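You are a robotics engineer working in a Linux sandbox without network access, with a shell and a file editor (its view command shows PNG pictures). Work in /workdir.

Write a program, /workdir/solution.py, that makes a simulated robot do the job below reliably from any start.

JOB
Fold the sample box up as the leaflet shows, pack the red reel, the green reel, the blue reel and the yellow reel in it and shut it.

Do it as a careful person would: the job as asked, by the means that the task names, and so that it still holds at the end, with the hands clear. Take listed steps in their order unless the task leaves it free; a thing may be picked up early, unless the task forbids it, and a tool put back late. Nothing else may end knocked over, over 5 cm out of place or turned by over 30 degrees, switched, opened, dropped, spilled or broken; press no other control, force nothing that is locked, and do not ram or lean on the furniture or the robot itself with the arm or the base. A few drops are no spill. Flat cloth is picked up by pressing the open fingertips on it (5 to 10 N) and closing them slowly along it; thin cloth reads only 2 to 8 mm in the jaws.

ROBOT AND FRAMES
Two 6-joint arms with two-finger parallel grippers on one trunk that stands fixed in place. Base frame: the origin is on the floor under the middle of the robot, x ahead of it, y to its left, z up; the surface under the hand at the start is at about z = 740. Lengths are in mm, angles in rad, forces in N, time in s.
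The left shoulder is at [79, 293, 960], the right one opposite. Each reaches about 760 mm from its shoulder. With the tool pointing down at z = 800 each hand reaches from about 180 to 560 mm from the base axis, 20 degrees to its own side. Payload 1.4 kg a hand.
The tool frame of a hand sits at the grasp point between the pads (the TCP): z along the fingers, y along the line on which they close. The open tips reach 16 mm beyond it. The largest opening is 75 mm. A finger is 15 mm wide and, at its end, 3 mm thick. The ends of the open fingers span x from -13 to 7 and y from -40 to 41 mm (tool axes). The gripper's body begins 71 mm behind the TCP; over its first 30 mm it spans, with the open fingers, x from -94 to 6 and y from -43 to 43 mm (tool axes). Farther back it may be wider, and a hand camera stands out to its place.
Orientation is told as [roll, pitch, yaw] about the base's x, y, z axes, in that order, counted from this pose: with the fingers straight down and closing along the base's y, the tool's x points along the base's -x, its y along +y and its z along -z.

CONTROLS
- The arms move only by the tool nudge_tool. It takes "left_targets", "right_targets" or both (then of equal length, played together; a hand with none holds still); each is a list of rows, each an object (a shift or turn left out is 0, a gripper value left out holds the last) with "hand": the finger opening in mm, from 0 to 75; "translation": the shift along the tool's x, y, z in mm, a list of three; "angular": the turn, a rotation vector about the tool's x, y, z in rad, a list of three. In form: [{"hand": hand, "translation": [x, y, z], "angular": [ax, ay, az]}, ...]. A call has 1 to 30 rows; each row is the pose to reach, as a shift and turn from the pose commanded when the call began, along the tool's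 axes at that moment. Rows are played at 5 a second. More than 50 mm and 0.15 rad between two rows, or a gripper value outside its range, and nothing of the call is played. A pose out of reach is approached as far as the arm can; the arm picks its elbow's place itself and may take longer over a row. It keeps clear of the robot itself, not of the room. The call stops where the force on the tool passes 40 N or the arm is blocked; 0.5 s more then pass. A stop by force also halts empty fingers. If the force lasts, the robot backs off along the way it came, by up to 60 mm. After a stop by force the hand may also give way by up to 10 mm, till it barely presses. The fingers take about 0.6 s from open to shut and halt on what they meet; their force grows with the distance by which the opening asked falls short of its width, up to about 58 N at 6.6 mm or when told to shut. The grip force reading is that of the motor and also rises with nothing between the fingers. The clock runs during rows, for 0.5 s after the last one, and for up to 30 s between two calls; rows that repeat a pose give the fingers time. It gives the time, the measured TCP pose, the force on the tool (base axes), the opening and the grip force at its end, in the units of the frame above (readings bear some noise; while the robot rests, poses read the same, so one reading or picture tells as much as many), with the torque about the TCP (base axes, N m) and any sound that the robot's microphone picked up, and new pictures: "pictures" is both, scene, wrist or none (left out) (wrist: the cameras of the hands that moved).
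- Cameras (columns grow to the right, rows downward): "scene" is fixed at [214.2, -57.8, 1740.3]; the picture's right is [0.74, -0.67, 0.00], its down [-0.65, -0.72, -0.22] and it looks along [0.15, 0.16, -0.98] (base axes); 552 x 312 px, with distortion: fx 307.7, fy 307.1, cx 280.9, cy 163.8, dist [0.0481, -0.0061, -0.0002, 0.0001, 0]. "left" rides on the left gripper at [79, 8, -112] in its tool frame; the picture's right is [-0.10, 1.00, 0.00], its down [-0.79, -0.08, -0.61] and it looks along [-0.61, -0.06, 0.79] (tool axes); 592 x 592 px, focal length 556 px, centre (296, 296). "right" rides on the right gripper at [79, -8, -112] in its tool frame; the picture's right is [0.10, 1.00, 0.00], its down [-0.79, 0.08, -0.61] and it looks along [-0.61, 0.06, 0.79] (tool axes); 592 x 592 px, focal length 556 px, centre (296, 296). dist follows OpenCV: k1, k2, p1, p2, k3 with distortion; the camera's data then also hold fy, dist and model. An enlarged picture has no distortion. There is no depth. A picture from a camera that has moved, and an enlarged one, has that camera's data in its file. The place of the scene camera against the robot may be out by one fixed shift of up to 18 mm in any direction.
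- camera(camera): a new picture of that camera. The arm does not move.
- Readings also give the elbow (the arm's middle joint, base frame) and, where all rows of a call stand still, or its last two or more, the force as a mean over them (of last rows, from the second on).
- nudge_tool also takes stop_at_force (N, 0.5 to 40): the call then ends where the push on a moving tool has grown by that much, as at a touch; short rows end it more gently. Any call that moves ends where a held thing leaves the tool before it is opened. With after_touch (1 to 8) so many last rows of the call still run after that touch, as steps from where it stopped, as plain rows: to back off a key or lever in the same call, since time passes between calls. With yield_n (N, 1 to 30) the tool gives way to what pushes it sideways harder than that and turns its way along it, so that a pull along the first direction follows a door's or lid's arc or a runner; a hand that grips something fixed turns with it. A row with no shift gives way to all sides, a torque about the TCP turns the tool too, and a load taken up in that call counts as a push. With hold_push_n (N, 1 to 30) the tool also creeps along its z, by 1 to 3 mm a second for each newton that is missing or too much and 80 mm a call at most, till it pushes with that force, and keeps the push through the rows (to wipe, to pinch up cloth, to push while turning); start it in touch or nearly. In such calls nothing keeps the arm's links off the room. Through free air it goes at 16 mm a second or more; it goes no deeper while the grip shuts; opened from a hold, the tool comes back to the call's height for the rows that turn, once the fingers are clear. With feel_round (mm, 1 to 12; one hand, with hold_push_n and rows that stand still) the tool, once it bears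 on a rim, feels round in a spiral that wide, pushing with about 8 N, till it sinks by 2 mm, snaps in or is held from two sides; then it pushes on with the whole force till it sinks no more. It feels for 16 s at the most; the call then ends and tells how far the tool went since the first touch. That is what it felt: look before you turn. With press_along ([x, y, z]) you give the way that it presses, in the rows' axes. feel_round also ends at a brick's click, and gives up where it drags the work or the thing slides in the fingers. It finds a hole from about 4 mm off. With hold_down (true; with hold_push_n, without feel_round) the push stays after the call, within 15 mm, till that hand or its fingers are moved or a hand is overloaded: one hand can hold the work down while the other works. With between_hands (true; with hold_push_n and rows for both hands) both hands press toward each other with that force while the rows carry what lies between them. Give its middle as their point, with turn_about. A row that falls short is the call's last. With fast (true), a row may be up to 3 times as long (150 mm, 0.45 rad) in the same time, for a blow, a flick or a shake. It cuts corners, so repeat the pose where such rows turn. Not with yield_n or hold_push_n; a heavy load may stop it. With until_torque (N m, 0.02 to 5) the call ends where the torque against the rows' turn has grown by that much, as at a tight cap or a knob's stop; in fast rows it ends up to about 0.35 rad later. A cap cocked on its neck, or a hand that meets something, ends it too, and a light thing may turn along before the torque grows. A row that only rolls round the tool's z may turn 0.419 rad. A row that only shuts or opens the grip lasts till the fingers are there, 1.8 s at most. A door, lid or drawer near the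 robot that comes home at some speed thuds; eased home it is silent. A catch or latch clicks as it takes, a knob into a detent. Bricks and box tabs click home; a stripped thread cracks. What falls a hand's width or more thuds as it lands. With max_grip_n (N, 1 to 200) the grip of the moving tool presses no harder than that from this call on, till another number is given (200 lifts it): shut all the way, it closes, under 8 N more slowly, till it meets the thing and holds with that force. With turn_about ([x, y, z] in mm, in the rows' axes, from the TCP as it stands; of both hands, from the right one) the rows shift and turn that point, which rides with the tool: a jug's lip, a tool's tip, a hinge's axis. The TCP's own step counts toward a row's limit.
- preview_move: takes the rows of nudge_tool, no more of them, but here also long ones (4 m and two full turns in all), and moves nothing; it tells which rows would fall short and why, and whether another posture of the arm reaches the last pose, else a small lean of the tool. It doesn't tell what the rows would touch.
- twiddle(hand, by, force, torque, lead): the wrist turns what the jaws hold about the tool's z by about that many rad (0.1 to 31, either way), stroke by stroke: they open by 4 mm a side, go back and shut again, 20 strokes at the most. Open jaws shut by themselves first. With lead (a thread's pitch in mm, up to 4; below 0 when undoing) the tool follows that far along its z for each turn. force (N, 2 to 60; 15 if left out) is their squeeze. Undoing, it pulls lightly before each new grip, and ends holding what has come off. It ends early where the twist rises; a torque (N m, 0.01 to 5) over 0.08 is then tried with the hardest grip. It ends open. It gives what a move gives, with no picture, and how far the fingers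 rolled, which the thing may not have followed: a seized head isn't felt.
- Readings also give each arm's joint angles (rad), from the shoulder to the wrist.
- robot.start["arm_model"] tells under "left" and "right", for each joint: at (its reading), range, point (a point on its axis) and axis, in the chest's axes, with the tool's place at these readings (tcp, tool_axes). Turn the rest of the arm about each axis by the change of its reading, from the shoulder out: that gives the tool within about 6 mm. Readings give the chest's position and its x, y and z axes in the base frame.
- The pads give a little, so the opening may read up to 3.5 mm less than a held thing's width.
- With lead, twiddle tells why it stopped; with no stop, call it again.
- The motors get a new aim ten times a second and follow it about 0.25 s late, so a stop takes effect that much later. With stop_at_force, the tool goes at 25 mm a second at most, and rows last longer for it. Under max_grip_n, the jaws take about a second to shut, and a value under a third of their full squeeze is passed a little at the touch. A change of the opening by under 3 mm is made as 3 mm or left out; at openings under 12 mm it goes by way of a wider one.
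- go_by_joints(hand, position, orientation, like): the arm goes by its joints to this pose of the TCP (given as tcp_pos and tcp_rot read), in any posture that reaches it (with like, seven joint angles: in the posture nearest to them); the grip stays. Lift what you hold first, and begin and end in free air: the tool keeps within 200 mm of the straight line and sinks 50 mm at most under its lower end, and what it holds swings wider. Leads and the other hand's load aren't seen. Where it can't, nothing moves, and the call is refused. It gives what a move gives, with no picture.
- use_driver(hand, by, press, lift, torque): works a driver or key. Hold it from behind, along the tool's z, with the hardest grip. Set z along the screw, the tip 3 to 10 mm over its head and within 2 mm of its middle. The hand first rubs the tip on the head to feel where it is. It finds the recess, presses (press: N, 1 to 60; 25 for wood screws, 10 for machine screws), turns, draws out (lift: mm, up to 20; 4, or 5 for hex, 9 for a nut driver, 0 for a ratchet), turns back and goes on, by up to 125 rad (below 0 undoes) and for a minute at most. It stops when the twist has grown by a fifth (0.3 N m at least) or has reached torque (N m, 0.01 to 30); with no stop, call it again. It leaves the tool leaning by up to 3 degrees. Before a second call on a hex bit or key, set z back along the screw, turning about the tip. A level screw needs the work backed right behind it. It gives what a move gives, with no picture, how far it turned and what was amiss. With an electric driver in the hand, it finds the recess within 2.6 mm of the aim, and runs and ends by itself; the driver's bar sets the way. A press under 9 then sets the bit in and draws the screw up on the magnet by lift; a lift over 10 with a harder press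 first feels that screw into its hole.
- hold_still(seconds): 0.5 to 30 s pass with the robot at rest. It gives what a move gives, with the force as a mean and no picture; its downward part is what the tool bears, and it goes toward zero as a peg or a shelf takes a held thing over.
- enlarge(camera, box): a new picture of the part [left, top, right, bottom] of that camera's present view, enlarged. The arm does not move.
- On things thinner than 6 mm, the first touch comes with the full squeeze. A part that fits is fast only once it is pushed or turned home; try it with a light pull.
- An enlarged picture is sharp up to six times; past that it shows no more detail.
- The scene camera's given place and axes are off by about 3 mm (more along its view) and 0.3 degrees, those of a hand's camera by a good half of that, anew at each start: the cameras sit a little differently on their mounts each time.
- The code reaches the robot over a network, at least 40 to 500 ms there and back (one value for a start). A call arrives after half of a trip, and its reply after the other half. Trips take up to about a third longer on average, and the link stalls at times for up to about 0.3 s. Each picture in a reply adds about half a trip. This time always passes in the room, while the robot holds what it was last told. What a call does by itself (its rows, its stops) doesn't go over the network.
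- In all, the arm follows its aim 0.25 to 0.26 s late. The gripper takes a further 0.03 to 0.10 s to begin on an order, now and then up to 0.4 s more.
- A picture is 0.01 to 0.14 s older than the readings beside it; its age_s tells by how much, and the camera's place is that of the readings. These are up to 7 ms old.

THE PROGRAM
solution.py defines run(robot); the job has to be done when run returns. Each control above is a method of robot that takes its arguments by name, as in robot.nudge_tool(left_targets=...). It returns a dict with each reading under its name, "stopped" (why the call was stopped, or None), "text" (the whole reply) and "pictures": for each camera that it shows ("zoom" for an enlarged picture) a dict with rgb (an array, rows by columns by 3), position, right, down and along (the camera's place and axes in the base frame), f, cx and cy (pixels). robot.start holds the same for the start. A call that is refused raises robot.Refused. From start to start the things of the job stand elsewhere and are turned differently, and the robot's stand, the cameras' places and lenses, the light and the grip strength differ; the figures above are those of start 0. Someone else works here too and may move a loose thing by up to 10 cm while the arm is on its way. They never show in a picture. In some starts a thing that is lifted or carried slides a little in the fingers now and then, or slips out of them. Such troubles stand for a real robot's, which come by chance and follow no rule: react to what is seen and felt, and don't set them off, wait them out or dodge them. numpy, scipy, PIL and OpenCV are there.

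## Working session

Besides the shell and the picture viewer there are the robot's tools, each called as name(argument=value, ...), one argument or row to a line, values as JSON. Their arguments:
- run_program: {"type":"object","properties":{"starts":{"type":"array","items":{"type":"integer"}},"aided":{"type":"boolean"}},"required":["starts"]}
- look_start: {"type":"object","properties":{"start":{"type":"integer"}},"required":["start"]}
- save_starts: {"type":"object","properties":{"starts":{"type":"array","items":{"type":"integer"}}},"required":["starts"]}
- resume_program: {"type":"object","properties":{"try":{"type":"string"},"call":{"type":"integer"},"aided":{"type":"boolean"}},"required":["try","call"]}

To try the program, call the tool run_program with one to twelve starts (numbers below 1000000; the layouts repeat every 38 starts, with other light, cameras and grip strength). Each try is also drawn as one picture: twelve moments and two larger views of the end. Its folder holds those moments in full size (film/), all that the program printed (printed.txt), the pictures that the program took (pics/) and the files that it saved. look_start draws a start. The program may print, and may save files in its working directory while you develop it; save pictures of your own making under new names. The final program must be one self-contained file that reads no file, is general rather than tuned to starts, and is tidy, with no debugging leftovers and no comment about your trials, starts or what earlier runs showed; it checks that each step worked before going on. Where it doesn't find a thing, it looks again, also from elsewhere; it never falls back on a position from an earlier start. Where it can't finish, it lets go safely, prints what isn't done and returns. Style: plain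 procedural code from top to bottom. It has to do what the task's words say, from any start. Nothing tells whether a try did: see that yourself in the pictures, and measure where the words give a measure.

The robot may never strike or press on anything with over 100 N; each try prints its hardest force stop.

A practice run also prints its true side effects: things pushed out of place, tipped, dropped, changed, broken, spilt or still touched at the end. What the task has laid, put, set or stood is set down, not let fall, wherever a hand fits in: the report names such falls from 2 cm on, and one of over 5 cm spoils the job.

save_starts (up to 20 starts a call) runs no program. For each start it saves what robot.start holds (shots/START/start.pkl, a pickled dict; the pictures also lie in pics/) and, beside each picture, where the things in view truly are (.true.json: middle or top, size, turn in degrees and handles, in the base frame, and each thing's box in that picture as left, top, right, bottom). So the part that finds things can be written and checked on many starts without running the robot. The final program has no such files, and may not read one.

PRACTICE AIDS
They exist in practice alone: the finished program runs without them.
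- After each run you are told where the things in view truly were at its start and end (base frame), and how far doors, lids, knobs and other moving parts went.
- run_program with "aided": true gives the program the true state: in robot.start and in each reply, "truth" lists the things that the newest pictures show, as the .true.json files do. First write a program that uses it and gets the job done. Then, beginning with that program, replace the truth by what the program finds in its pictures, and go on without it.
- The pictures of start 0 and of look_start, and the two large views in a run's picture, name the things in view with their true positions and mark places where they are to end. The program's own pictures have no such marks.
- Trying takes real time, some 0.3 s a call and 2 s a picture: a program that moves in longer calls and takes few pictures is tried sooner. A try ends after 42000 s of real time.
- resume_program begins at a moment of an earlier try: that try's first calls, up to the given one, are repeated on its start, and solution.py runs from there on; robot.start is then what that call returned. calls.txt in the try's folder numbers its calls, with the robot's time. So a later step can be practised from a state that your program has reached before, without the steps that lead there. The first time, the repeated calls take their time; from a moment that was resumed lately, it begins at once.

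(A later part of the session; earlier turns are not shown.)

View /workdir/runs/106_start3/film.png

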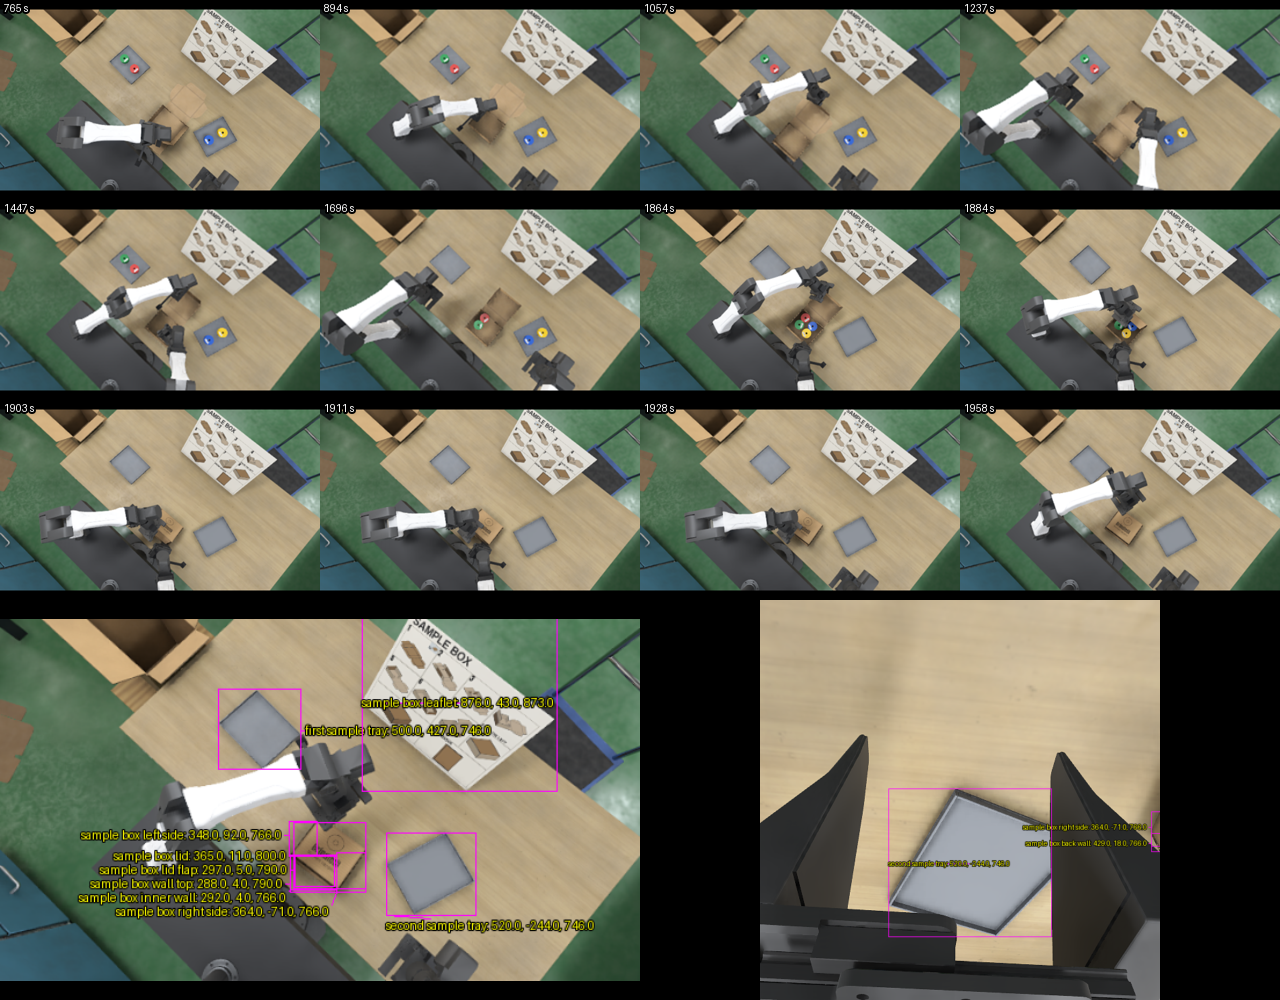

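View /workdir/pics/leaf.png

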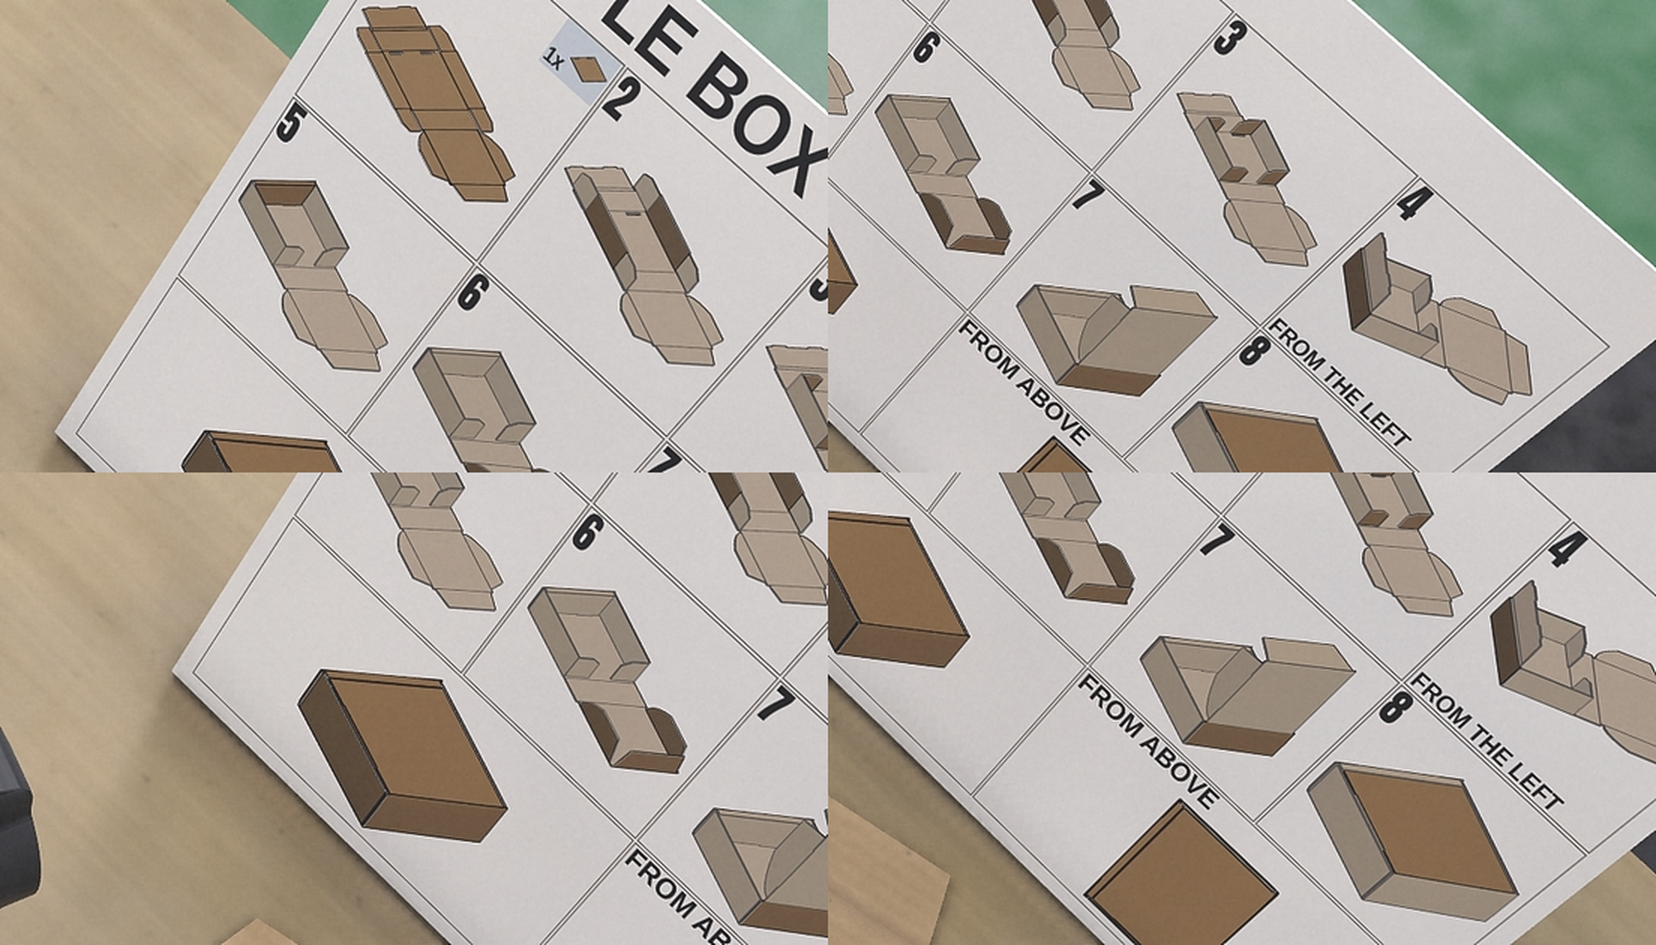

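```bash
cd /workdir; cat dev/sheet.py; python3 dev/sheet.py 106_start3 4 400 v759 v761 v763 v765 v876 v878 v880 v882
```

```text
import sys,glob,cv2,numpy as np,pickle
run,cols,size=sys.argv[1],int(sys.argv[2]),int(sys.argv[3]); tiles=[]
for a in sys.argv[4:]:
    if a.startswith('v'): im=np.array(pickle.load(open(f'/workdir/runs/{run}/view{a[1:]}.pkl','rb'))['view']['rgb'])[...,::-1]
    else: im=cv2.imread(glob.glob(f'/workdir/runs/{run}/pics/{a}*.png')[0])
    im=cv2.resize(im,(size,size*im.shape[0]//im.shape[1]),interpolation=cv2.INTER_AREA); im=np.vstack([im,np.zeros((size-len(im),size,3),np.uint8)]); cv2.putText(im,a,(4,16),0,.5,(0,0,255),2); tiles.append(im)
while len(tiles)%cols: tiles.append(tiles[0]*0)
cv2.imwrite('/tmp/sheet.png',np.vstack([np.hstack(tiles[i:i+cols]) for i in range(0,len(tiles),cols)]))
```

View /tmp/sheet.png

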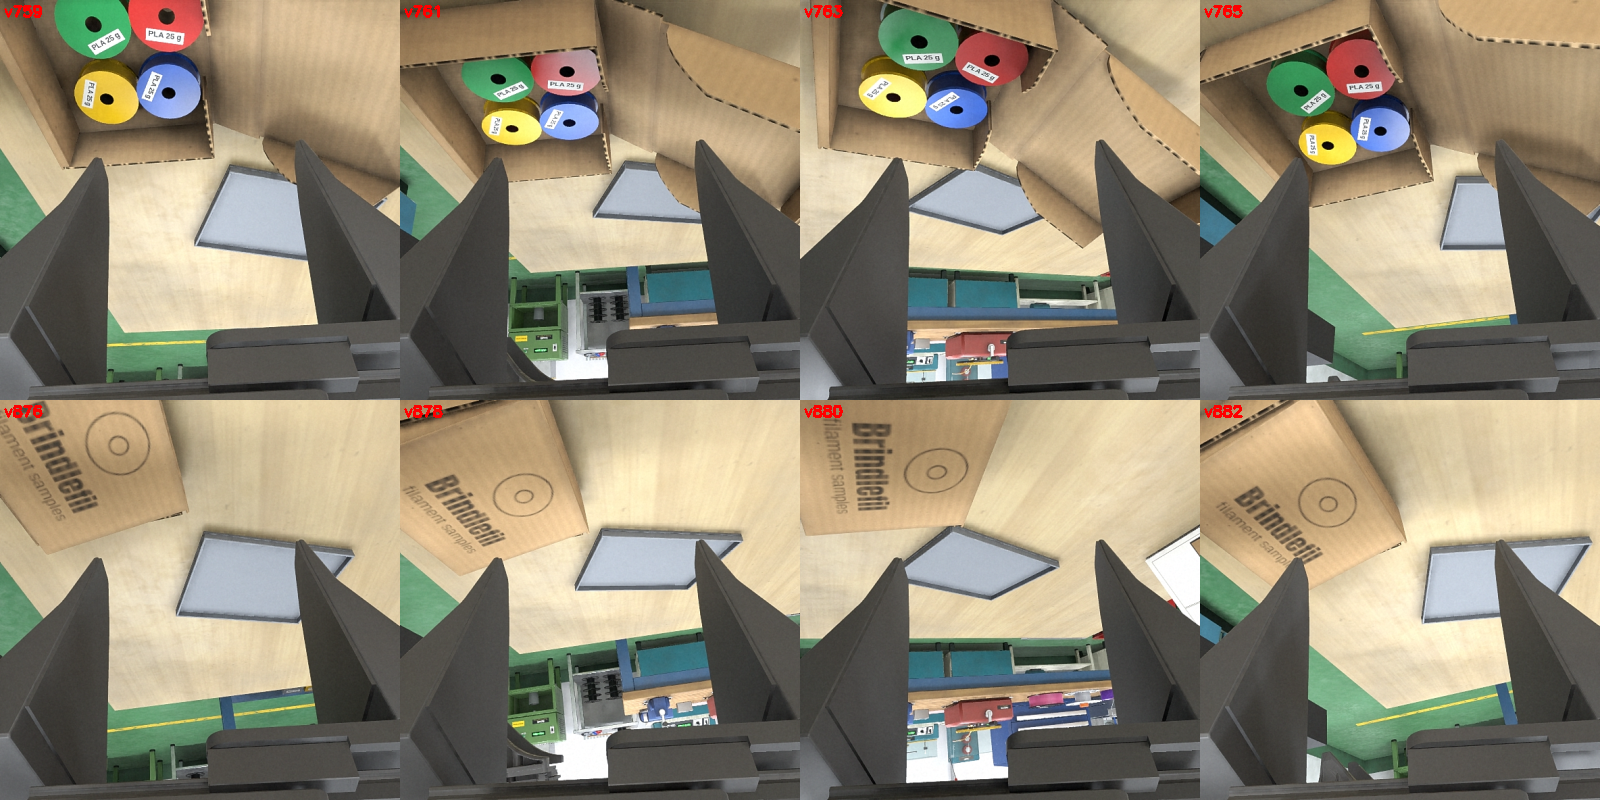

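```bash
cd /workdir; for r in $(grep -l "lid=8\|lid=9" runs/*/printed.txt); do echo "## $r"; grep -n "lid=\|tuck=" $r | tail -7 | cut -c1-200; done 2>/dev/null | tail -90
```

```text
## runs/083_start7/printed.txt
26:w [-29.  45.  96.] [-0.3 -0.6 -1.7] #638 l e[-1,1,-4] F[0,0,2] o46.0 g0 | 332,-2,741 y5 t0 lid=63 
27:w [-34.  45.  85.] [-0.9  0.4  0.6] #641 l e[0,0,0] F[1,0,4] o46.0 g0 | 332,-2,741 y5 t0 lid=68 
28:w [-37.  45.  74.] [-0.8  0.4  0.4] #644 l e[-1,0,0] F[2,0,3] o46.0 g0 | 332,-2,741 y5 t0 lid=74 
29:w [-39.  45.  63.] [-0.6  0.4  0.4] #647 l e[-1,0,0] F[0,1,3] o46.0 g0 lid=81 
30:w [-40.  45.  51.] [-0.5  0.5  0.8] #650 l e[-1,1,-2] F[2,0,2] o46.0 g0 lid=89 
31:pressed #652 l e[-2,4,-7] F[-2,1,13] o45.6 g0 lid=93 
33:off #654 l e[1,1,0] F[0,-1,-2] o46.0 g0 | 329,1,741 y5 t0 back=83 lid=65 
## runs/091_start7/printed.txt
15:w [-31.  40.  92.] [-0.1 -0.7 -1.9] #612 l e[0,0,0] F[0,0,1] o61.9 g0 | 364,4,741 y1 t0 lid=65 
16:guide #614 l e[0,0,0] F[-1,1,1] o61.9 g0 r e[-6,0,-6] F[-4,-2,1] o0.0 g42 | 364,4,741 y1 t0 tuck=100 
18:w [-32.  40.  89.] [ 0.  -0.7 -2. ] #616 l e[2,-1,0] F[1,0,3] o61.9 g0 | 366,3,741 y2 t0 lid=68 tuck=96 
19:w [-34.  40.  83.] [-0.3 -0.4 -1.5] #618 l e[0,0,-2] F[2,1,3] o61.9 g0 lid=72 tuck=93 
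20:w [-36.  40.  78.] [-0.8  0.3 -0.2] #620 l e[3,0,3] F[2,2,4] o61.9 g1 back=89 lid=74 tuck=91 
21:w [-37.  40.  72.] [-0.8 -0.2 -1. ] #622 l e[8,0,8] F[-2,4,8] o61.9 g0 back=86 lid=77 tuck=87 
28:off #636 l e[1,0,1] F[-1,-1,-3] o61.9 g0 | 363,-2,741 y3 t0 lid=64 tuck=85 
## runs/092_start7/printed.txt
11:w [-35.  40.  66.] [-0.7 -0.1 -1.1] #627 l e[-1,2,-3] F[-1,2,2] o61.9 g0 lid=82 
12:w [-36.  40.  63.] [-0.8  0.1 -0.3] #629 l e[-1,2,-1] F[2,0,3] o61.9 g0 tuck=96 
13:w [-38.  40.  59.] [-0.8 -0.2 -0.3] #631 l e[-1,2,-1] F[2,0,3] o61.9 g0 lid=84 
14:w [-39.  40.  55.] [-0.8 -0.3 -0.3] #633 l e[-1,2,-1] F[0,2,3] o61.9 g0 lid=87 tuck=93 
15:w [-40.  40.  51.] [-0.8 -0.5 -0.3] #635 l e[-1,1,-1] F[2,0,2] o61.9 g0 lid=88 
16:pressed #637 l e[-5,4,-8] F[2,0,6] o61.9 g0 lid=92 
18:off #639 l e[2,2,1] F[-1,-1,-2] o61.9 g0 | 369,6,741 y5 t0 back=84 lid=67 tuck=85 
## runs/093_start7/printed.txt
1:hard #639 l e[-6,4,-7] F[1,0,20] o61.9 g0 | 369,6,741 y5 t0 rfe=90 tuck=88 
4:up 5 #654 l e[-3,3,-2] F[0,0,-2] o61.9 g0 | 369,6,741 y5 t0 lbe=90 lid=89 tuck=90 
5:up 10 #656 l e[-1,2,0] F[0,-1,-2] o61.9 g0 | 369,6,741 y5 t0 lid=86 tuck=91 
## runs/094_start7/printed.txt
4:up 10 #645 l e[0,1,0] F[1,0,-2] o61.9 g0 lid=87 tuck=91 
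7:again #651 l e[-7,7,-8] F[1,0,5] o61.9 g0 lid=93 tuck=87 
8:up #656 l e[0,3,-1] F[-1,0,-2] o61.9 g0 lid=86 tuck=91 
9:again #658 l e[-6,6,-8] F[2,0,4] o61.9 g0 lid=93 tuck=87 
10:up #663 l e[0,3,0] F[0,0,-2] o61.9 g0 lid=86 tuck=91 
11:again #665 l e[-6,6,-8] F[0,1,5] o61.9 g0 lid=93 tuck=87 
12:up #670 l e[-1,3,-1] F[0,0,-3] o61.9 g0 lid=86 tuck=92 
## runs/095_start7/printed.txt
2:push 9 #642 l e[-6,6,-8] F[0,0,9] o61.9 g0 lid=93 tuck=87 
3:up slow=1 #645 l e[0,3,-1] F[-1,0,-2] o61.9 g0 lid=84 tuck=92 
4:push 12 #647 l e[-3,6,-7] F[0,-1,12] o61.9 g0 lid=93 tuck=87 
5:up slow=1 #650 l e[-1,2,-1] F[1,0,-3] o61.9 g0 lid=87 tuck=91 
6:push 6 #652 l e[-4,4,-7] F[0,0,6] o61.9 g0 lid=94 tuck=86 
7:up slow=0 #655 l e[1,2,0] F[0,0,-2] o61.9 g0 | 369,6,741 y5 t0 lid=78 tuck=89 
8:end #659 | 369,6,741 y5 t0 tuck=85 
## runs/106_start3/printed.txt
12:90,60 #834 l e[1,2,-1] F[4,0,1] o62.3 g0 r e[-8,-5,-10] F[0,0,5] o17.6 g2 | 358,6,741 y1 t0 lid=57 
14:90,72 #844 l e[5,-3,5] F[4,1,6] o62.4 g0 r e[-8,-5,-10] F[0,0,4] o17.6 g2 | 357,6,741 y2 t0 lid=67 tuck=98 
15:90,78 #849 l e[0,-1,-2] F[1,1,3] o62.4 g0 r e[-8,-5,-10] F[1,1,5] o17.7 g3 | 357,7,741 y2 t0 lid=78 tuck=110 
17:90,80 #857 l e[-2,0,0] F[0,-1,1] o62.3 g0 r e[-2,-1,0] F[-2,0,-2] o74.8 g0 | 357,10,741 y6 t0 lid=79 tuck=97 
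18:90,84 #862 l e[2,-2,4] F[-1,1,2] o62.1 g0 r e[-2,-1,0] F[-2,1,-2] o74.8 g0 | 357,10,741 y6 t0 back=88 lid=83 tuck=94 
19:90,88 #867 l e[6,-4,6] F[0,1,3] o62.3 g0 r e[-2,-1,0] F[-3,1,-1] o74.8 g0 | 357,10,741 y6 t0 lid=87 tuck=91 
20:end #874 | 356,11,741 y6 t0 lid=85 
```

```bash
cd /workdir; for r in 083 091 092 093 094 095; do echo "## $r"; cat runs/${r}_start7/printed.txt | cut -c1-170 | tail -22; done; tail -32 runs/093_start7/solution.py
```

```text
## 083
w [135.  45. 151.] [-0.9  0.3  1.2] #594 l e[0,0,-1] F[5,-2,1] o73.7 g0 | 341,-2,742 y1 t0 back=65 
w [ 98.  45. 159.] [-0.8  0.2  1. ] #599 l e[-1,0,1] F[6,-1,0] o73.7 g1 | 341,-2,742 y1 t0 back=76 lid=10 
w [ 66.  45. 160.] [-0.7  0.2  0.5] #604 l e[0,-1,1] F[7,-2,2] o73.7 g0 | 341,-2,742 y1 t0 back=86 
w [ 43.  45. 157.] [-0.7  0.3 -0. ] #609 l e[2,-1,0] F[5,-2,0] o73.7 g0 | 341,-2,742 y1 t0 back=91 lid=15 
w [ 21.  45. 148.] [-1.3  0.3 -0.1] #614 l e[2,0,1] F[4,-1,0] o59.7 g0 | 341,-2,742 y1 t0 lid=26 
alone #618 l e[0,0,1] F[4,-1,1] o59.7 g0 | 339,-2,741 y1 t0  
CHECKPOINT over7 call 618
w [ 17.  45. 146.] [-1.2  0.2 -0.5] #620 l e[-2,1,-1] F[5,-2,1] o56.6 g0 | 338,-2,741 y2 t0 lid=28 
w [  7.  45. 140.] [-0.8  0.1 -0.6] #623 l e[-1,0,-1] F[5,0,1] o49.8 g0 | 334,-2,741 y4 t0 lid=31 
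w [ -2.  45. 133.] [-0.9  0.1 -0.5] #626 l e[1,0,1] F[4,-1,1] o46.0 g1 | 332,-2,741 y5 t0 lid=35 
w [-10.  45. 125.] [-0.7  0.1 -0.7] #629 l e[0,-1,1] F[4,-2,1] o46.0 g0 | 332,-2,741 y5 t0 lid=41 
w [-18.  45. 116.] [-0.5  0.2 -1.1] #632 l e[0,-1,1] F[4,-2,1] o46.0 g0 | 332,-2,741 y5 t0 lid=48 
w [-24.  45. 106.] [-0.5 -0.  -1. ] #635 l e[-1,2,0] F[4,0,0] o46.0 g1 | 332,-2,741 y5 t0 lid=54 
w [-29.  45.  96.] [-0.3 -0.6 -1.7] #638 l e[-1,1,-4] F[0,0,2] o46.0 g0 | 332,-2,741 y5 t0 lid=63 
w [-34.  45.  85.] [-0.9  0.4  0.6] #641 l e[0,0,0] F[1,0,4] o46.0 g0 | 332,-2,741 y5 t0 lid=68 
w [-37.  45.  74.] [-0.8  0.4  0.4] #644 l e[-1,0,0] F[2,0,3] o46.0 g0 | 332,-2,741 y5 t0 lid=74 
w [-39.  45.  63.] [-0.6  0.4  0.4] #647 l e[-1,0,0] F[0,1,3] o46.0 g0 lid=81 
w [-40.  45.  51.] [-0.5  0.5  0.8] #650 l e[-1,1,-2] F[2,0,2] o46.0 g0 lid=89 
pressed #652 l e[-2,4,-7] F[-2,1,13] o45.6 g0 lid=93 
CHECKPOINT pressed7 call 652
off #654 l e[1,1,0] F[0,-1,-2] o46.0 g0 | 329,1,741 y5 t0 back=83 lid=65 
end #658 | 329,1,741 y5 t0 lbe=90 
## 091
w [ 26.  30. 151.] [-1.2 -0.2 -0.6] #591 l e[1,0,0] F[5,-2,2] o61.9 g0 | 364,3,741 y0 t0 lid=22 
w [  6.  30. 139.] [-0.9 -0.2 -0.9] #596 l e[-1,-1,0] F[4,-1,1] o61.9 g0 | 364,3,741 y0 t0 lid=35 
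alone #598 l e[-1,-1,0] F[4,-1,1] o61.9 g0 | 364,3,741 y0 t0  
CHECKPOINT over7 call 598
w [ -2.  30. 133.] [-0.9 -0.  -0.7] #600 l e[0,-1,1] F[6,-1,0] o61.9 g0 | 364,3,741 y0 t0 lid=40 
w [-14.  33. 121.] [-0.8  0.5 -0.5] #604 l e[-1,0,-1] F[4,-1,0] o61.9 g1 | 364,4,741 y1 t0 lid=48 
w [-23.  37. 107.] [-0.5  0.2 -0.7] #608 l e[-1,2,0] F[5,-1,0] o61.9 g1 | 364,4,741 y1 t0 lid=57 
w [-31.  40.  92.] [-0.1 -0.7 -1.9] #612 l e[0,0,0] F[0,0,1] o61.9 g0 | 364,4,741 y1 t0 lid=65 
guide #614 l e[0,0,0] F[-1,1,1] o61.9 g0 r e[-6,0,-6] F[-4,-2,1] o0.0 g42 | 364,4,741 y1 t0 tuck=100 
CHECKPOINT guide7 call 614
w [-32.  40.  89.] [ 0.  -0.7 -2. ] #616 l e[2,-1,0] F[1,0,3] o61.9 g0 | 366,3,741 y2 t0 lid=68 tuck=96 
w [-34.  40.  83.] [-0.3 -0.4 -1.5] #618 l e[0,0,-2] F[2,1,3] o61.9 g0 lid=72 tuck=93 
w [-36.  40.  78.] [-0.8  0.3 -0.2] #620 l e[3,0,3] F[2,2,4] o61.9 g1 back=89 lid=74 tuck=91 
w [-37.  40.  72.] [-0.8 -0.2 -1. ] #622 l e[8,0,8] F[-2,4,8] o61.9 g0 back=86 lid=77 tuck=87 
w [-38.  40.  68.] [-0.5 -1.7 -3.9] #626 l e[10,-1,13] F[-1,5,13] o61.9 g0 | 366,3,741 y2 t0  
w [-39.  40.  63.] [ 0.1 -2.1 -4.5] #628 l e[15,-10,19] F[-1,3,13] o61.9 g0 | 371,-6,741 y2 t0  
w [-39.  40.  57.] [ 0.3 -1.8 -4.7] #630 l e[16,-11,25] F[-4,5,18] o61.9 g0 | 371,-6,741 y2 t0  
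w [-40.  40.  51.] [ 0.6 -1.7 -4.6] #632 l e[31,-23,29] F[1,0,9] o61.9 g1 | 377,-14,741 y2 t0  
pressed #634 l e[32,-23,29] F[0,0,14] o61.9 g1 | 377,-14,741 y2 t0  
CHECKPOINT pressed7 call 634
off #636 l e[1,0,1] F[-1,-1,-3] o61.9 g0 | 363,-2,741 y3 t0 lid=64 tuck=85 
end #640 | 363,-2,741 y3 t0 lbe=89 
## 092
w [ -2.  30. 133.] [-0.9 -0.  -0.7] #600 l e[0,-1,0] F[5,-2,1] o61.9 g0 | 364,4,741 y0 t0 lid=39 
w [-26.  40.  92.] [-0.1 -0.1 -1. ] #610 l e[-2,0,-2] F[2,0,3] o61.9 g1 | 363,4,741 y1 t0 lid=66 
guide #612 l e[-1,-1,-2] F[1,-1,2] o61.9 g0 r e[-7,0,-5] F[-5,-2,1] o0.0 g42 | 365,5,741 y2 t0 tuck=109 
CHECKPOINT guide7 call 612
w [-27.  40.  89.] [-0.3  0.4 -0.1] #614 l e[0,0,0] F[1,2,3] o61.9 g1 | 365,5,741 y2 t0 lid=68 
w [-29.  40.  84.] [-0.3  0.4 -0.1] #616 l e[3,0,3] F[1,0,2] o61.9 g0 | 366,5,741 y2 t0 back=89 lid=70 
w [-30.  40.  80.] [-0.3  0.1 -0.8] #618 l e[2,0,1] F[0,0,4] o61.9 g0 | 367,5,741 y3 t0 lid=73 tuck=105 
w [-32.  40.  75.] [-0.4 -0.  -1. ] #620 l e[2,0,2] F[1,0,3] o61.9 g1 | 368,5,741 y4 t0 lid=75 tuck=103 
w [-33.  40.  70.] [-0.5 -0.2 -1.5] #622 l e[1,1,-1] F[1,0,3] o61.9 g0 back=90 lid=78 tuck=97 
left #624 l e[1,1,-1] F[2,0,3] o61.9 g1 r e[1,-2,-2] F[3,2,-2] o0.0 g42  
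w [-35.  40.  66.] [-0.7 -0.1 -1.1] #627 l e[-1,2,-3] F[-1,2,2] o61.9 g0 lid=82 
w [-36.  40.  63.] [-0.8  0.1 -0.3] #629 l e[-1,2,-1] F[2,0,3] o61.9 g0 tuck=96 
w [-38.  40.  59.] [-0.8 -0.2 -0.3] #631 l e[-1,2,-1] F[2,0,3] o61.9 g0 lid=84 
w [-39.  40.  55.] [-0.8 -0.3 -0.3] #633 l e[-1,2,-1] F[0,2,3] o61.9 g0 lid=87 tuck=93 
w [-40.  40.  51.] [-0.8 -0.5 -0.3] #635 l e[-1,1,-1] F[2,0,2] o61.9 g0 lid=88 
pressed #637 l e[-5,4,-8] F[2,0,6] o61.9 g0 lid=92 
CHECKPOINT pressed7 call 637
off #639 l e[2,2,1] F[-1,-1,-2] o61.9 g0 | 369,6,741 y5 t0 back=84 lid=67 tuck=85 
end #643 | 369,6,741 y5 t0  
## 093
hard #639 l e[-6,4,-7] F[1,0,20] o61.9 g0 | 369,6,741 y5 t0 rfe=90 tuck=88 
waited #646 l e[-5,4,-8] F[0,0,19] o61.9 g0 | 369,6,741 y5 t0  
level #648 l e[-5,6,-9] F[-2,1,0] o61.9 g0 | 369,6,741 y5 t0  
up 5 #654 l e[-3,3,-2] F[0,0,-2] o61.9 g0 | 369,6,741 y5 t0 lbe=90 lid=89 tuck=90 
up 10 #656 l e[-1,2,0] F[0,-1,-2] o61.9 g0 | 369,6,741 y5 t0 lid=86 tuck=91 
up 20 #658 l e[0,3,0] F[0,1,-2] o61.9 g0 | 369,6,741 y5 t0  
up 40 #660 l e[0,3,-1] F[0,0,-3] o61.9 g0 | 369,6,741 y5 t0  
up 70 #662 l e[0,2,-1] F[1,-2,-3] o61.9 g0 | 369,6,741 y5 t0  
end #666 | 369,6,741 y5 t0  
## 094
hard #639 l e[-6,4,-7] F[1,0,20] o61.9 g0 tuck=88 
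level #641 l e[-6,6,-9] F[-2,2,1] o61.9 g0  
up 5 #643 l e[-3,3,-2] F[0,1,-3] o61.9 g0 lid=89 tuck=90 
up 10 #645 l e[0,1,0] F[1,0,-2] o61.9 g0 lid=87 tuck=91 
up 20 #647 l e[0,3,0] F[0,-1,-3] o61.9 g0  
up 40 #649 l e[0,3,-1] F[-1,-1,-3] o61.9 g0  
again #651 l e[-7,7,-8] F[1,0,5] o61.9 g0 lid=93 tuck=87 
up #656 l e[0,3,-1] F[-1,0,-2] o61.9 g0 lid=86 tuck=91 
again #658 l e[-6,6,-8] F[2,0,4] o61.9 g0 lid=93 tuck=87 
up #663 l e[0,3,0] F[0,0,-2] o61.9 g0 lid=86 tuck=91 
again #665 l e[-6,6,-8] F[0,1,5] o61.9 g0 lid=93 tuck=87 
up #670 l e[-1,3,-1] F[0,0,-3] o61.9 g0 lid=86 tuck=92 
end #674 | 369,6,741 y5 t0 back=87 
## 095
up #640 l e[0,2,0] F[1,-1,-2] o61.9 g0 | 369,6,741 y5 t0 lid=80 
push 9 #642 l e[-6,6,-8] F[0,0,9] o61.9 g0 lid=93 tuck=87 
up slow=1 #645 l e[0,3,-1] F[-1,0,-2] o61.9 g0 lid=84 tuck=92 
push 12 #647 l e[-3,6,-7] F[0,-1,12] o61.9 g0 lid=93 tuck=87 
up slow=1 #650 l e[-1,2,-1] F[1,0,-3] o61.9 g0 lid=87 tuck=91 
push 6 #652 l e[-4,4,-7] F[0,0,6] o61.9 g0 lid=94 tuck=86 
up slow=0 #655 l e[1,2,0] F[0,0,-2] o61.9 g0 | 369,6,741 y5 t0 lid=78 tuck=89 
end #659 | 369,6,741 y5 t0 tuck=85 
        if dist.min() < limit: out[n] = f'{dist.min():.0f}@{H[dist.argmin()].round().astype(int).tolist()}'.replace(' ', '')
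    if P[:, 2].min() < limit: out['table'] = f'{P[:, 2].min():.0f}'
    return out
def clear_way(w, folds, o=None, limit=12): return clearance(w['at'] - w['axes'] @ w['tip'], w['axes'], w['jaw'] if o is None else o, {**now.folds, **folds}, limit)

_shoot = shoot
def shoot(hand):
    v = _shoot(hand)
    if not MOCK:
        now.shots.append(dict(view=v, arms=pickle.loads(pickle.dumps(now.arms)), box=now.box, folds=dict(now.folds), truth=now.truth, count=now.count))
        pickle.dump(now.shots, open('views.pkl', 'wb'))
    return v
if MOCK:
    def spot_reels(view):
        r = [np.array(t['centre'][:2]) for f in ('scene', 'left', 'right') for t in __import__('json').load(open(f"/workdir/shots/{__import__('sys').argv[1]}/pics/000_{f}.true.json"))['things'] if t['name'] == 'reel']
        r = sorted({tuple(p) for p in r}, key=lambda p: -p[1])
        return dict(zip(REELS, map(np.array, r)))
    _grip = grip
    def grip(hand, w, force):
        o = _grip(hand, w, force)
        if w['tip'][2] == 16 and abs(w['at'][2] - 749) < .1: o = now.reply[hand + '_opening'] = now.arms[hand].goal['jaw'] = 53
        return o
def run(robot):
    restore(robot, 'pressed7'); hand, other, s = 'left', 'right', 1
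    move(**{hand: dict(behind_lid(hand, 180, push=20, v=40), rows=5)}); state('hard', hand); zoom(0, 0, 90)
    for _ in range(4): call('hold_still', seconds=30)
    state('waited', hand)
    move(**{hand: dict(behind_lid(hand, 180, push=0, v=40), rows=6)}); state('level', hand); zoom(0, 0, 90)
    for _ in range(2): call('hold_still', seconds=30)
    for up in 5, 10, 20, 40, 70:
        move(step=3, **{hand: [behind_lid(hand, 180, up=up, v=40)]}); state('up %d' % up, hand)
    park('left'); zoom(); state('end')
```

```bash
cd /workdir; grep -n "def behind_lid" -A48 runs/092_start7/solution.py | head -70; tail -25 runs/092_start7/solution.py; cat runs/091_start7/printed.txt | head -12 | cut -c1-170; tail -12 runs/107_start3/printed.txt
```

```text
1108:def behind_lid(hand, angle, clear=0, up=0, push=0, v=30):
1109-    """The far finger's pad behind the lid's far end, with the back wall and the lid turned by so much together."""
1110-    back, s = min(angle, 90), SIDE[hand]
1111-    R, shift = panel_pose('lid', {'back': back, 'lid': angle - back})
1112-    end = R @ [250.7, s * v, -CARD / 2] + shift
1113-    down = R @ [-20, 0, 0] if angle > 90 else np.array([0, 0, -np.interp(angle, [45, 80], [14, 20])])
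1114-    axes = with_box(facing(-s * np.pi / 2, np.interp(angle, [30, 80], [.95, .65])))
1115-    return way(in_box(*(end + down + [clear, 0, up])), axes, (4, s * 31, 16), -UP * push, 62)
1116-
1117-
1118-def before_front(hand, u, v, z, roll=-.52):
1119-    """The shut fingers, leaning away from the lid, with their far side at a point."""
1120-    s = SIDE[hand]
1121-    return way(in_box(u, v, z), with_box(turn(Y, roll) @ facing(-s * np.pi / 2, .68)), (4, s * 3, 16), jaw=0)
1122-
1123-
1124-def shut_lid(hand):
1125-    other, start, s = HAND_ON[-SIDE[hand]], now.folds['back'], SIDE[hand]
1126-    grip(other, now.arms[other].goal, 200)
1127-    move(step=12, **{other: travel(other, before_front(other, -83, s * 10, 70), 850) + [before_front(other, -83, s * 10, 36), before_front(other, -75, s * 10, 36)]})
1128-    move(step=15, **{hand: travel(hand, behind_lid(hand, start, 14, 50), 915) + [behind_lid(hand, start, 14), behind_lid(hand, start)]}); state('behind', hand, other)
1129-    work(hand, [behind_lid(hand, angle) for angle in np.arange(start + 3, 130, 3)], None, 4, every=4)
1130-    move(**{other: [before_front(other, -80, s * 5, 33), before_front(other, -83, -s * 50, 36)]}); state('alone', hand); save('over7')
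1131-    work(hand, [behind_lid(hand, angle, v=v) for angle, v in zip(np.linspace(132, 158, 10), np.linspace(30, 40, 10))], None, 4, every=3)
1132-    move(step=8, **{other: [before_front(other, -85, -s * 45, 68), before_front(other, -56, -s * 45, 68)]}); state('guide', hand, other); save('guide7')
1133-    work(hand, [behind_lid(hand, angle, v=40) for angle in np.arange(160, 170, 3)], None, 4, every=1)
1134-    move(step=8, **{other: [before_front(other, -85, -s * 45, 68)]}); park(other)
1135-    work(hand, [behind_lid(hand, angle, v=40) for angle in np.arange(171, 181, 3)], None, 5, every=1)
1136-    move(**{hand: dict(behind_lid(hand, 180, push=8, v=40), rows=5)}); state('pressed', hand); save('pressed7')
1137-    move(step=8, **{hand: [behind_lid(hand, 180, v=40), behind_lid(hand, 180, up=60, v=40)]}); state('off', hand)
1138-
1139-# ================================================================ development aids
1140-import pickle, os, time
1141-np.set_printoptions(precision=2, suppress=True, linewidth=190)
1142-NAMES = {'inner wall': 'inner', 'wall top': 'top', 'front wall': 'front', 'back wall': 'back', 'left lid wing': 'left wing', 'right lid wing': 'right wing', 'lid flap': 'tuck'}
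1143-_call = call
1144-now.count = 0; now.truth = []; now.shots = []
1145-MOCK = bool(os.environ.get('MOCK'))
1146-def call(control, **a):
1147-    r = _call(control, **a); now.count += 1
1148-    if r.get('truth'): now.truth = r['truth']
1149-    odd = [l for l in r['text'].split('\n') if not l.startswith(('left_', 'right_', 'chest', 't:', 'left joints', 'right joints')) and l.strip()]
1150-    if odd and control == 'nudge_tool': print('   TEXT', now.count, odd)
1151-    return r
1152-def note(*a):
1153-    if not MOCK: print('  .', *a)
1154-def true_box():
1155-    if MOCK and now.box is not None: return now.box
1156-    for t in now.truth:
    v = _shoot(hand)
    if not MOCK:
        now.shots.append(dict(view=v, arms=pickle.loads(pickle.dumps(now.arms)), box=now.box, folds=dict(now.folds), truth=now.truth, count=now.count))
        pickle.dump(now.shots, open('views.pkl', 'wb'))
    return v
if MOCK:
    def spot_reels(view):
        r = [np.array(t['centre'][:2]) for f in ('scene', 'left', 'right') for t in __import__('json').load(open(f"/workdir/shots/{__import__('sys').argv[1]}/pics/000_{f}.true.json"))['things'] if t['name'] == 'reel']
        r = sorted({tuple(p) for p in r}, key=lambda p: -p[1])
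        return dict(zip(REELS, map(np.array, r)))
    _grip = grip
    def grip(hand, w, force):
        o = _grip(hand, w, force)
        if w['tip'][2] == 16 and abs(w['at'][2] - 749) < .1: o = now.reply[hand + '_opening'] = now.arms[hand].goal['jaw'] = 53
        return o
def run(robot):
    restore(robot, 'over7'); hand, other, s = 'left', 'right', 1
    work(hand, [behind_lid(hand, angle, np.interp(angle, [145, 158], [0, 5]), v=v) for angle, v in zip(np.linspace(132, 158, 10), np.linspace(30, 40, 10))], None, 4, every=9)
    move(step=8, **{other: [before_front(other, -85, -s * 45, 70), before_front(other, -47, -s * 45, 70)]}); state('guide', hand, other); save('guide7')
    work(hand, [behind_lid(hand, angle, 5, v=40) for angle in np.arange(160, 171, 2.5)], None, 4, every=1)
    move(step=8, **{other: [before_front(other, -85, -s * 45, 70)]}); state('left', hand, other); park(other)
    work(hand, [behind_lid(hand, angle, np.interp(angle, [170, 178], [5, 0]), v=40) for angle in np.arange(172, 181, 2)], None, 5, every=1)
    move(**{hand: dict(behind_lid(hand, 180, push=6, v=40), rows=5)}); state('pressed', hand); save('pressed7')
    move(step=8, **{hand: [behind_lid(hand, 180, v=40), behind_lid(hand, 180, up=60, v=40)]}); state('off', hand)
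    park('left'); zoom(); state('end')
behind #556 l e[0,0,-7] F[13,-2,-3] o61.9 g0 r e[-3,2,-3] F[-3,-3,1] o0.0 g42 | 363,2,741 y-1 t0 back=30 
w [204.  30. 109.] [-0.1 -0.1  0.5] #561 l e[1,2,0] F[6,-1,-2] o61.9 g0 | 364,2,741 y0 t0 back=41 lid=1 
w [175.  30. 132.] [-0.3 -0.3  0.2] #566 l e[1,0,1] F[6,-1,0] o61.9 g0 | 364,2,741 y0 t0 back=52 lid=3 
w [143.  30. 148.] [-0.4 -0.3 -0.1] #571 l e[-1,0,-2] F[8,-1,1] o61.9 g0 | 364,2,741 y-1 t0 back=63 lid=5 
w [107.  30. 157.] [-0.8 -0.1  0.9] #576 l e[2,1,1] F[6,-1,0] o61.9 g1 | 364,2,741 y0 t0 back=73 
w [ 71.  30. 161.] [-0.8 -0.4  0.3] #581 l e[1,-1,1] F[6,-1,0] o61.9 g0 | 364,2,741 y0 t0 back=84 lid=8 
w [ 48.  30. 158.] [-0.7  0.1  0. ] #586 l e[2,-1,1] F[6,-2,1] o61.9 g0 | 364,3,741 y0 t0 back=90 
w [ 26.  30. 151.] [-1.2 -0.2 -0.6] #591 l e[1,0,0] F[5,-2,2] o61.9 g0 | 364,3,741 y0 t0 lid=22 
w [  6.  30. 139.] [-0.9 -0.2 -0.9] #596 l e[-1,-1,0] F[4,-1,1] o61.9 g0 | 364,3,741 y0 t0 lid=35 
alone #598 l e[-1,-1,0] F[4,-1,1] o61.9 g0 | 364,3,741 y0 t0  
CHECKPOINT over7 call 598
w [ -2.  30. 133.] [-0.9 -0.  -0.7] #600 l e[0,-1,1] F[6,-1,0] o61.9 g0 | 364,3,741 y0 t0 lid=40 
  see #648 l 359,3,0 err 3.3,-5.6,-0.8  2 
  see #663 l 360,3,0 err 3.5,-5.7,-0.7  2 
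  see #679 l 359,3,0 err 3.5,-6.1,-0.6  2 
== 12 pack the blue reel #680
  see #684 r 359,6,0 err 3.1,-3.4,-0.6  2 
  see #698 r 360,5,0 err 3.8,-3.6,-0.9  2 
== 13 pack the yellow reel #699
  see #703 r 360,5,0 err 3.6,-4.0,-0.8  2 
  see #717 r 360,5,0 err 3.8,-3.7,-0.9  2 
== 14 shut the lid #718
  see #722 l 359,3,-0 err 3.4,-6.4,-1.1  2 
  see #732 l 369,0,-1 err 1.9,-6.5,-0.6  2 
```

```bash
cd /workdir; grep -n "TEXT" runs/10[2-7]_start3/printed.txt | cut -c1-220; sed -n 326,333p runs/105_start3/calls.txt | cut -c1-200; sed -n 1,30p runs/105_start3/printed.txt | cut -c1-160
```

```text
runs/103_start3/printed.txt:31:   TEXT 311 ['stopped in row 2 (left hand): the held thing left the tool; the commanded pose is now the measured one']
runs/104_start3/printed.txt:9:   TEXT 323 ['stopped in row 2 (left hand): the held thing left the tool; the commanded pose is now the measured one']
runs/105_start3/printed.txt:12:   TEXT 330 ['stopped in row 2 (left hand): the held thing left the tool; the commanded pose is now the measured one']
runs/105_start3/printed.txt:17:   TEXT 343 ['heard: click, click']
runs/105_start3/printed.txt:81:   TEXT 862 ['stopped in row 5 (right hand): the held thing left the tool; the commanded pose is now the measured one']
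runs/106_start3/printed.txt:16:   TEXT 850 ['stopped in row 5 (right hand): the held thing left the tool; the commanded pose is now the measured one']
326 839.2 s camera
327 840.3 s nudge_tool
328 840.4 s camera
329 840.5 s camera
330 842.1 s nudge_tool
331 842.9 s nudge_tool
332 843.0 s camera
333 843.2 s camera
    roll_front #299 r e[0,-1,-2] F[-1,-1,5] o15.2 g0 | 382,6,741 y1 t0 front=84 inner=37 lbe=93 lfe=89 ls=91 rbe=94 rfe=89 rs=91 top=84 
    #302 l e[-1,-1,-1] F[0,0,3] o56.6 g0 | 382,6,741 y1 t0  
    #305 l e[-2,0,-4] F[0,0,5] o49.5 g0 | 382,6,741 y1 t0 front=87 top=89 
    #308 l e[-3,0,-4] F[0,0,6] o49.5 g0 | 382,6,741 y1 t0  
    #311 l e[-3,0,-4] F[1,0,5] o49.5 g0 | 382,6,741 y1 t0  
    #314 l e[-1,0,-4] F[-4,2,4] o46.5 g0 | 381,6,741 y1 t0  
    #317 l e[1,0,-3] F[-3,1,4] o41.5 g0 | 379,6,741 y1 t0 ls=89 rs=89 top=92 
    #320 l e[-1,0,-1] F[-1,0,4] o35.8 g3 | 380,6,741 y1 t0 front=90 lfe=91 top=95 
    #323 l e[-1,0,-1] F[2,0,6] o29.9 g2 | 381,5,741 y1 t0 inner=44 top=98 
    #326 l e[0,-1,0] F[2,0,7] o27.2 g2 | 381,5,741 y1 t0 inner=50 
    #329 l e[1,0,1] F[2,1,6] o24.6 g2 | 382,5,741 y1 t0 inner=55 
   TEXT 330 ['stopped in row 2 (left hand): the held thing left the tool; the commanded pose is now the measured one']
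    #333 l e[6,-3,0] F[5,0,5] o22.4 g1 | 386,3,742 y2 t0 inner=83 lfe=90 top=79 
    #336 l e[7,-2,0] F[3,0,5] o18.9 g7 | 387,4,741 y2 t0 inner=88 
    #339 l e[9,-3,1] F[2,-1,2] o10.0 g24 | 389,4,741 y2 t0 inner=108 top=72 
    #342 l e[14,-3,1] F[-5,1,8] o11.3 g27 | 393,3,741 y1 t0 inner=103 top=77 
   TEXT 343 ['heard: click, click']
    #345 l e[14,-3,1] F[-5,1,9] o13.3 g29 | 394,3,742 y1 t0 inner=100 top=80 heard: click, click
    #348 l e[15,-2,1] F[-6,0,8] o15.6 g26 | 395,3,741 y1 t0  
    #351 l e[0,3,0] F[1,0,-2] o33.5 g0 | 381,5,742 y2 t0 inner=98 
    lock_front #352 | 381,5,742 y2 t0  
  see #356 l 384,-1,1 err 3.2,-5.6,-0.7  2 
pressed #360 | 381,5,742 y2 t0 inner=92 top=87 
== 6 fold the tuck up #360
  see #364 l 384,-1,1 err 2.8,-5.8,-0.8  2 
  see #375 l 260,3,0 err 5.2,-2.7,-0.7 tuck=1(0) 2 
    break_crease #382 | 252,5,742 y2 t0 tuck=22 
  see #386 l 257,3,0 err 5.0,-2.3,-1.7 tuck=21(22) 2 
    sweep #413 | 252,5,742 y2 t0 tuck=25 
  see #419 l 257,3,0 err 3.8,-2.5,-1.6 tuck=26(25) 2 
```

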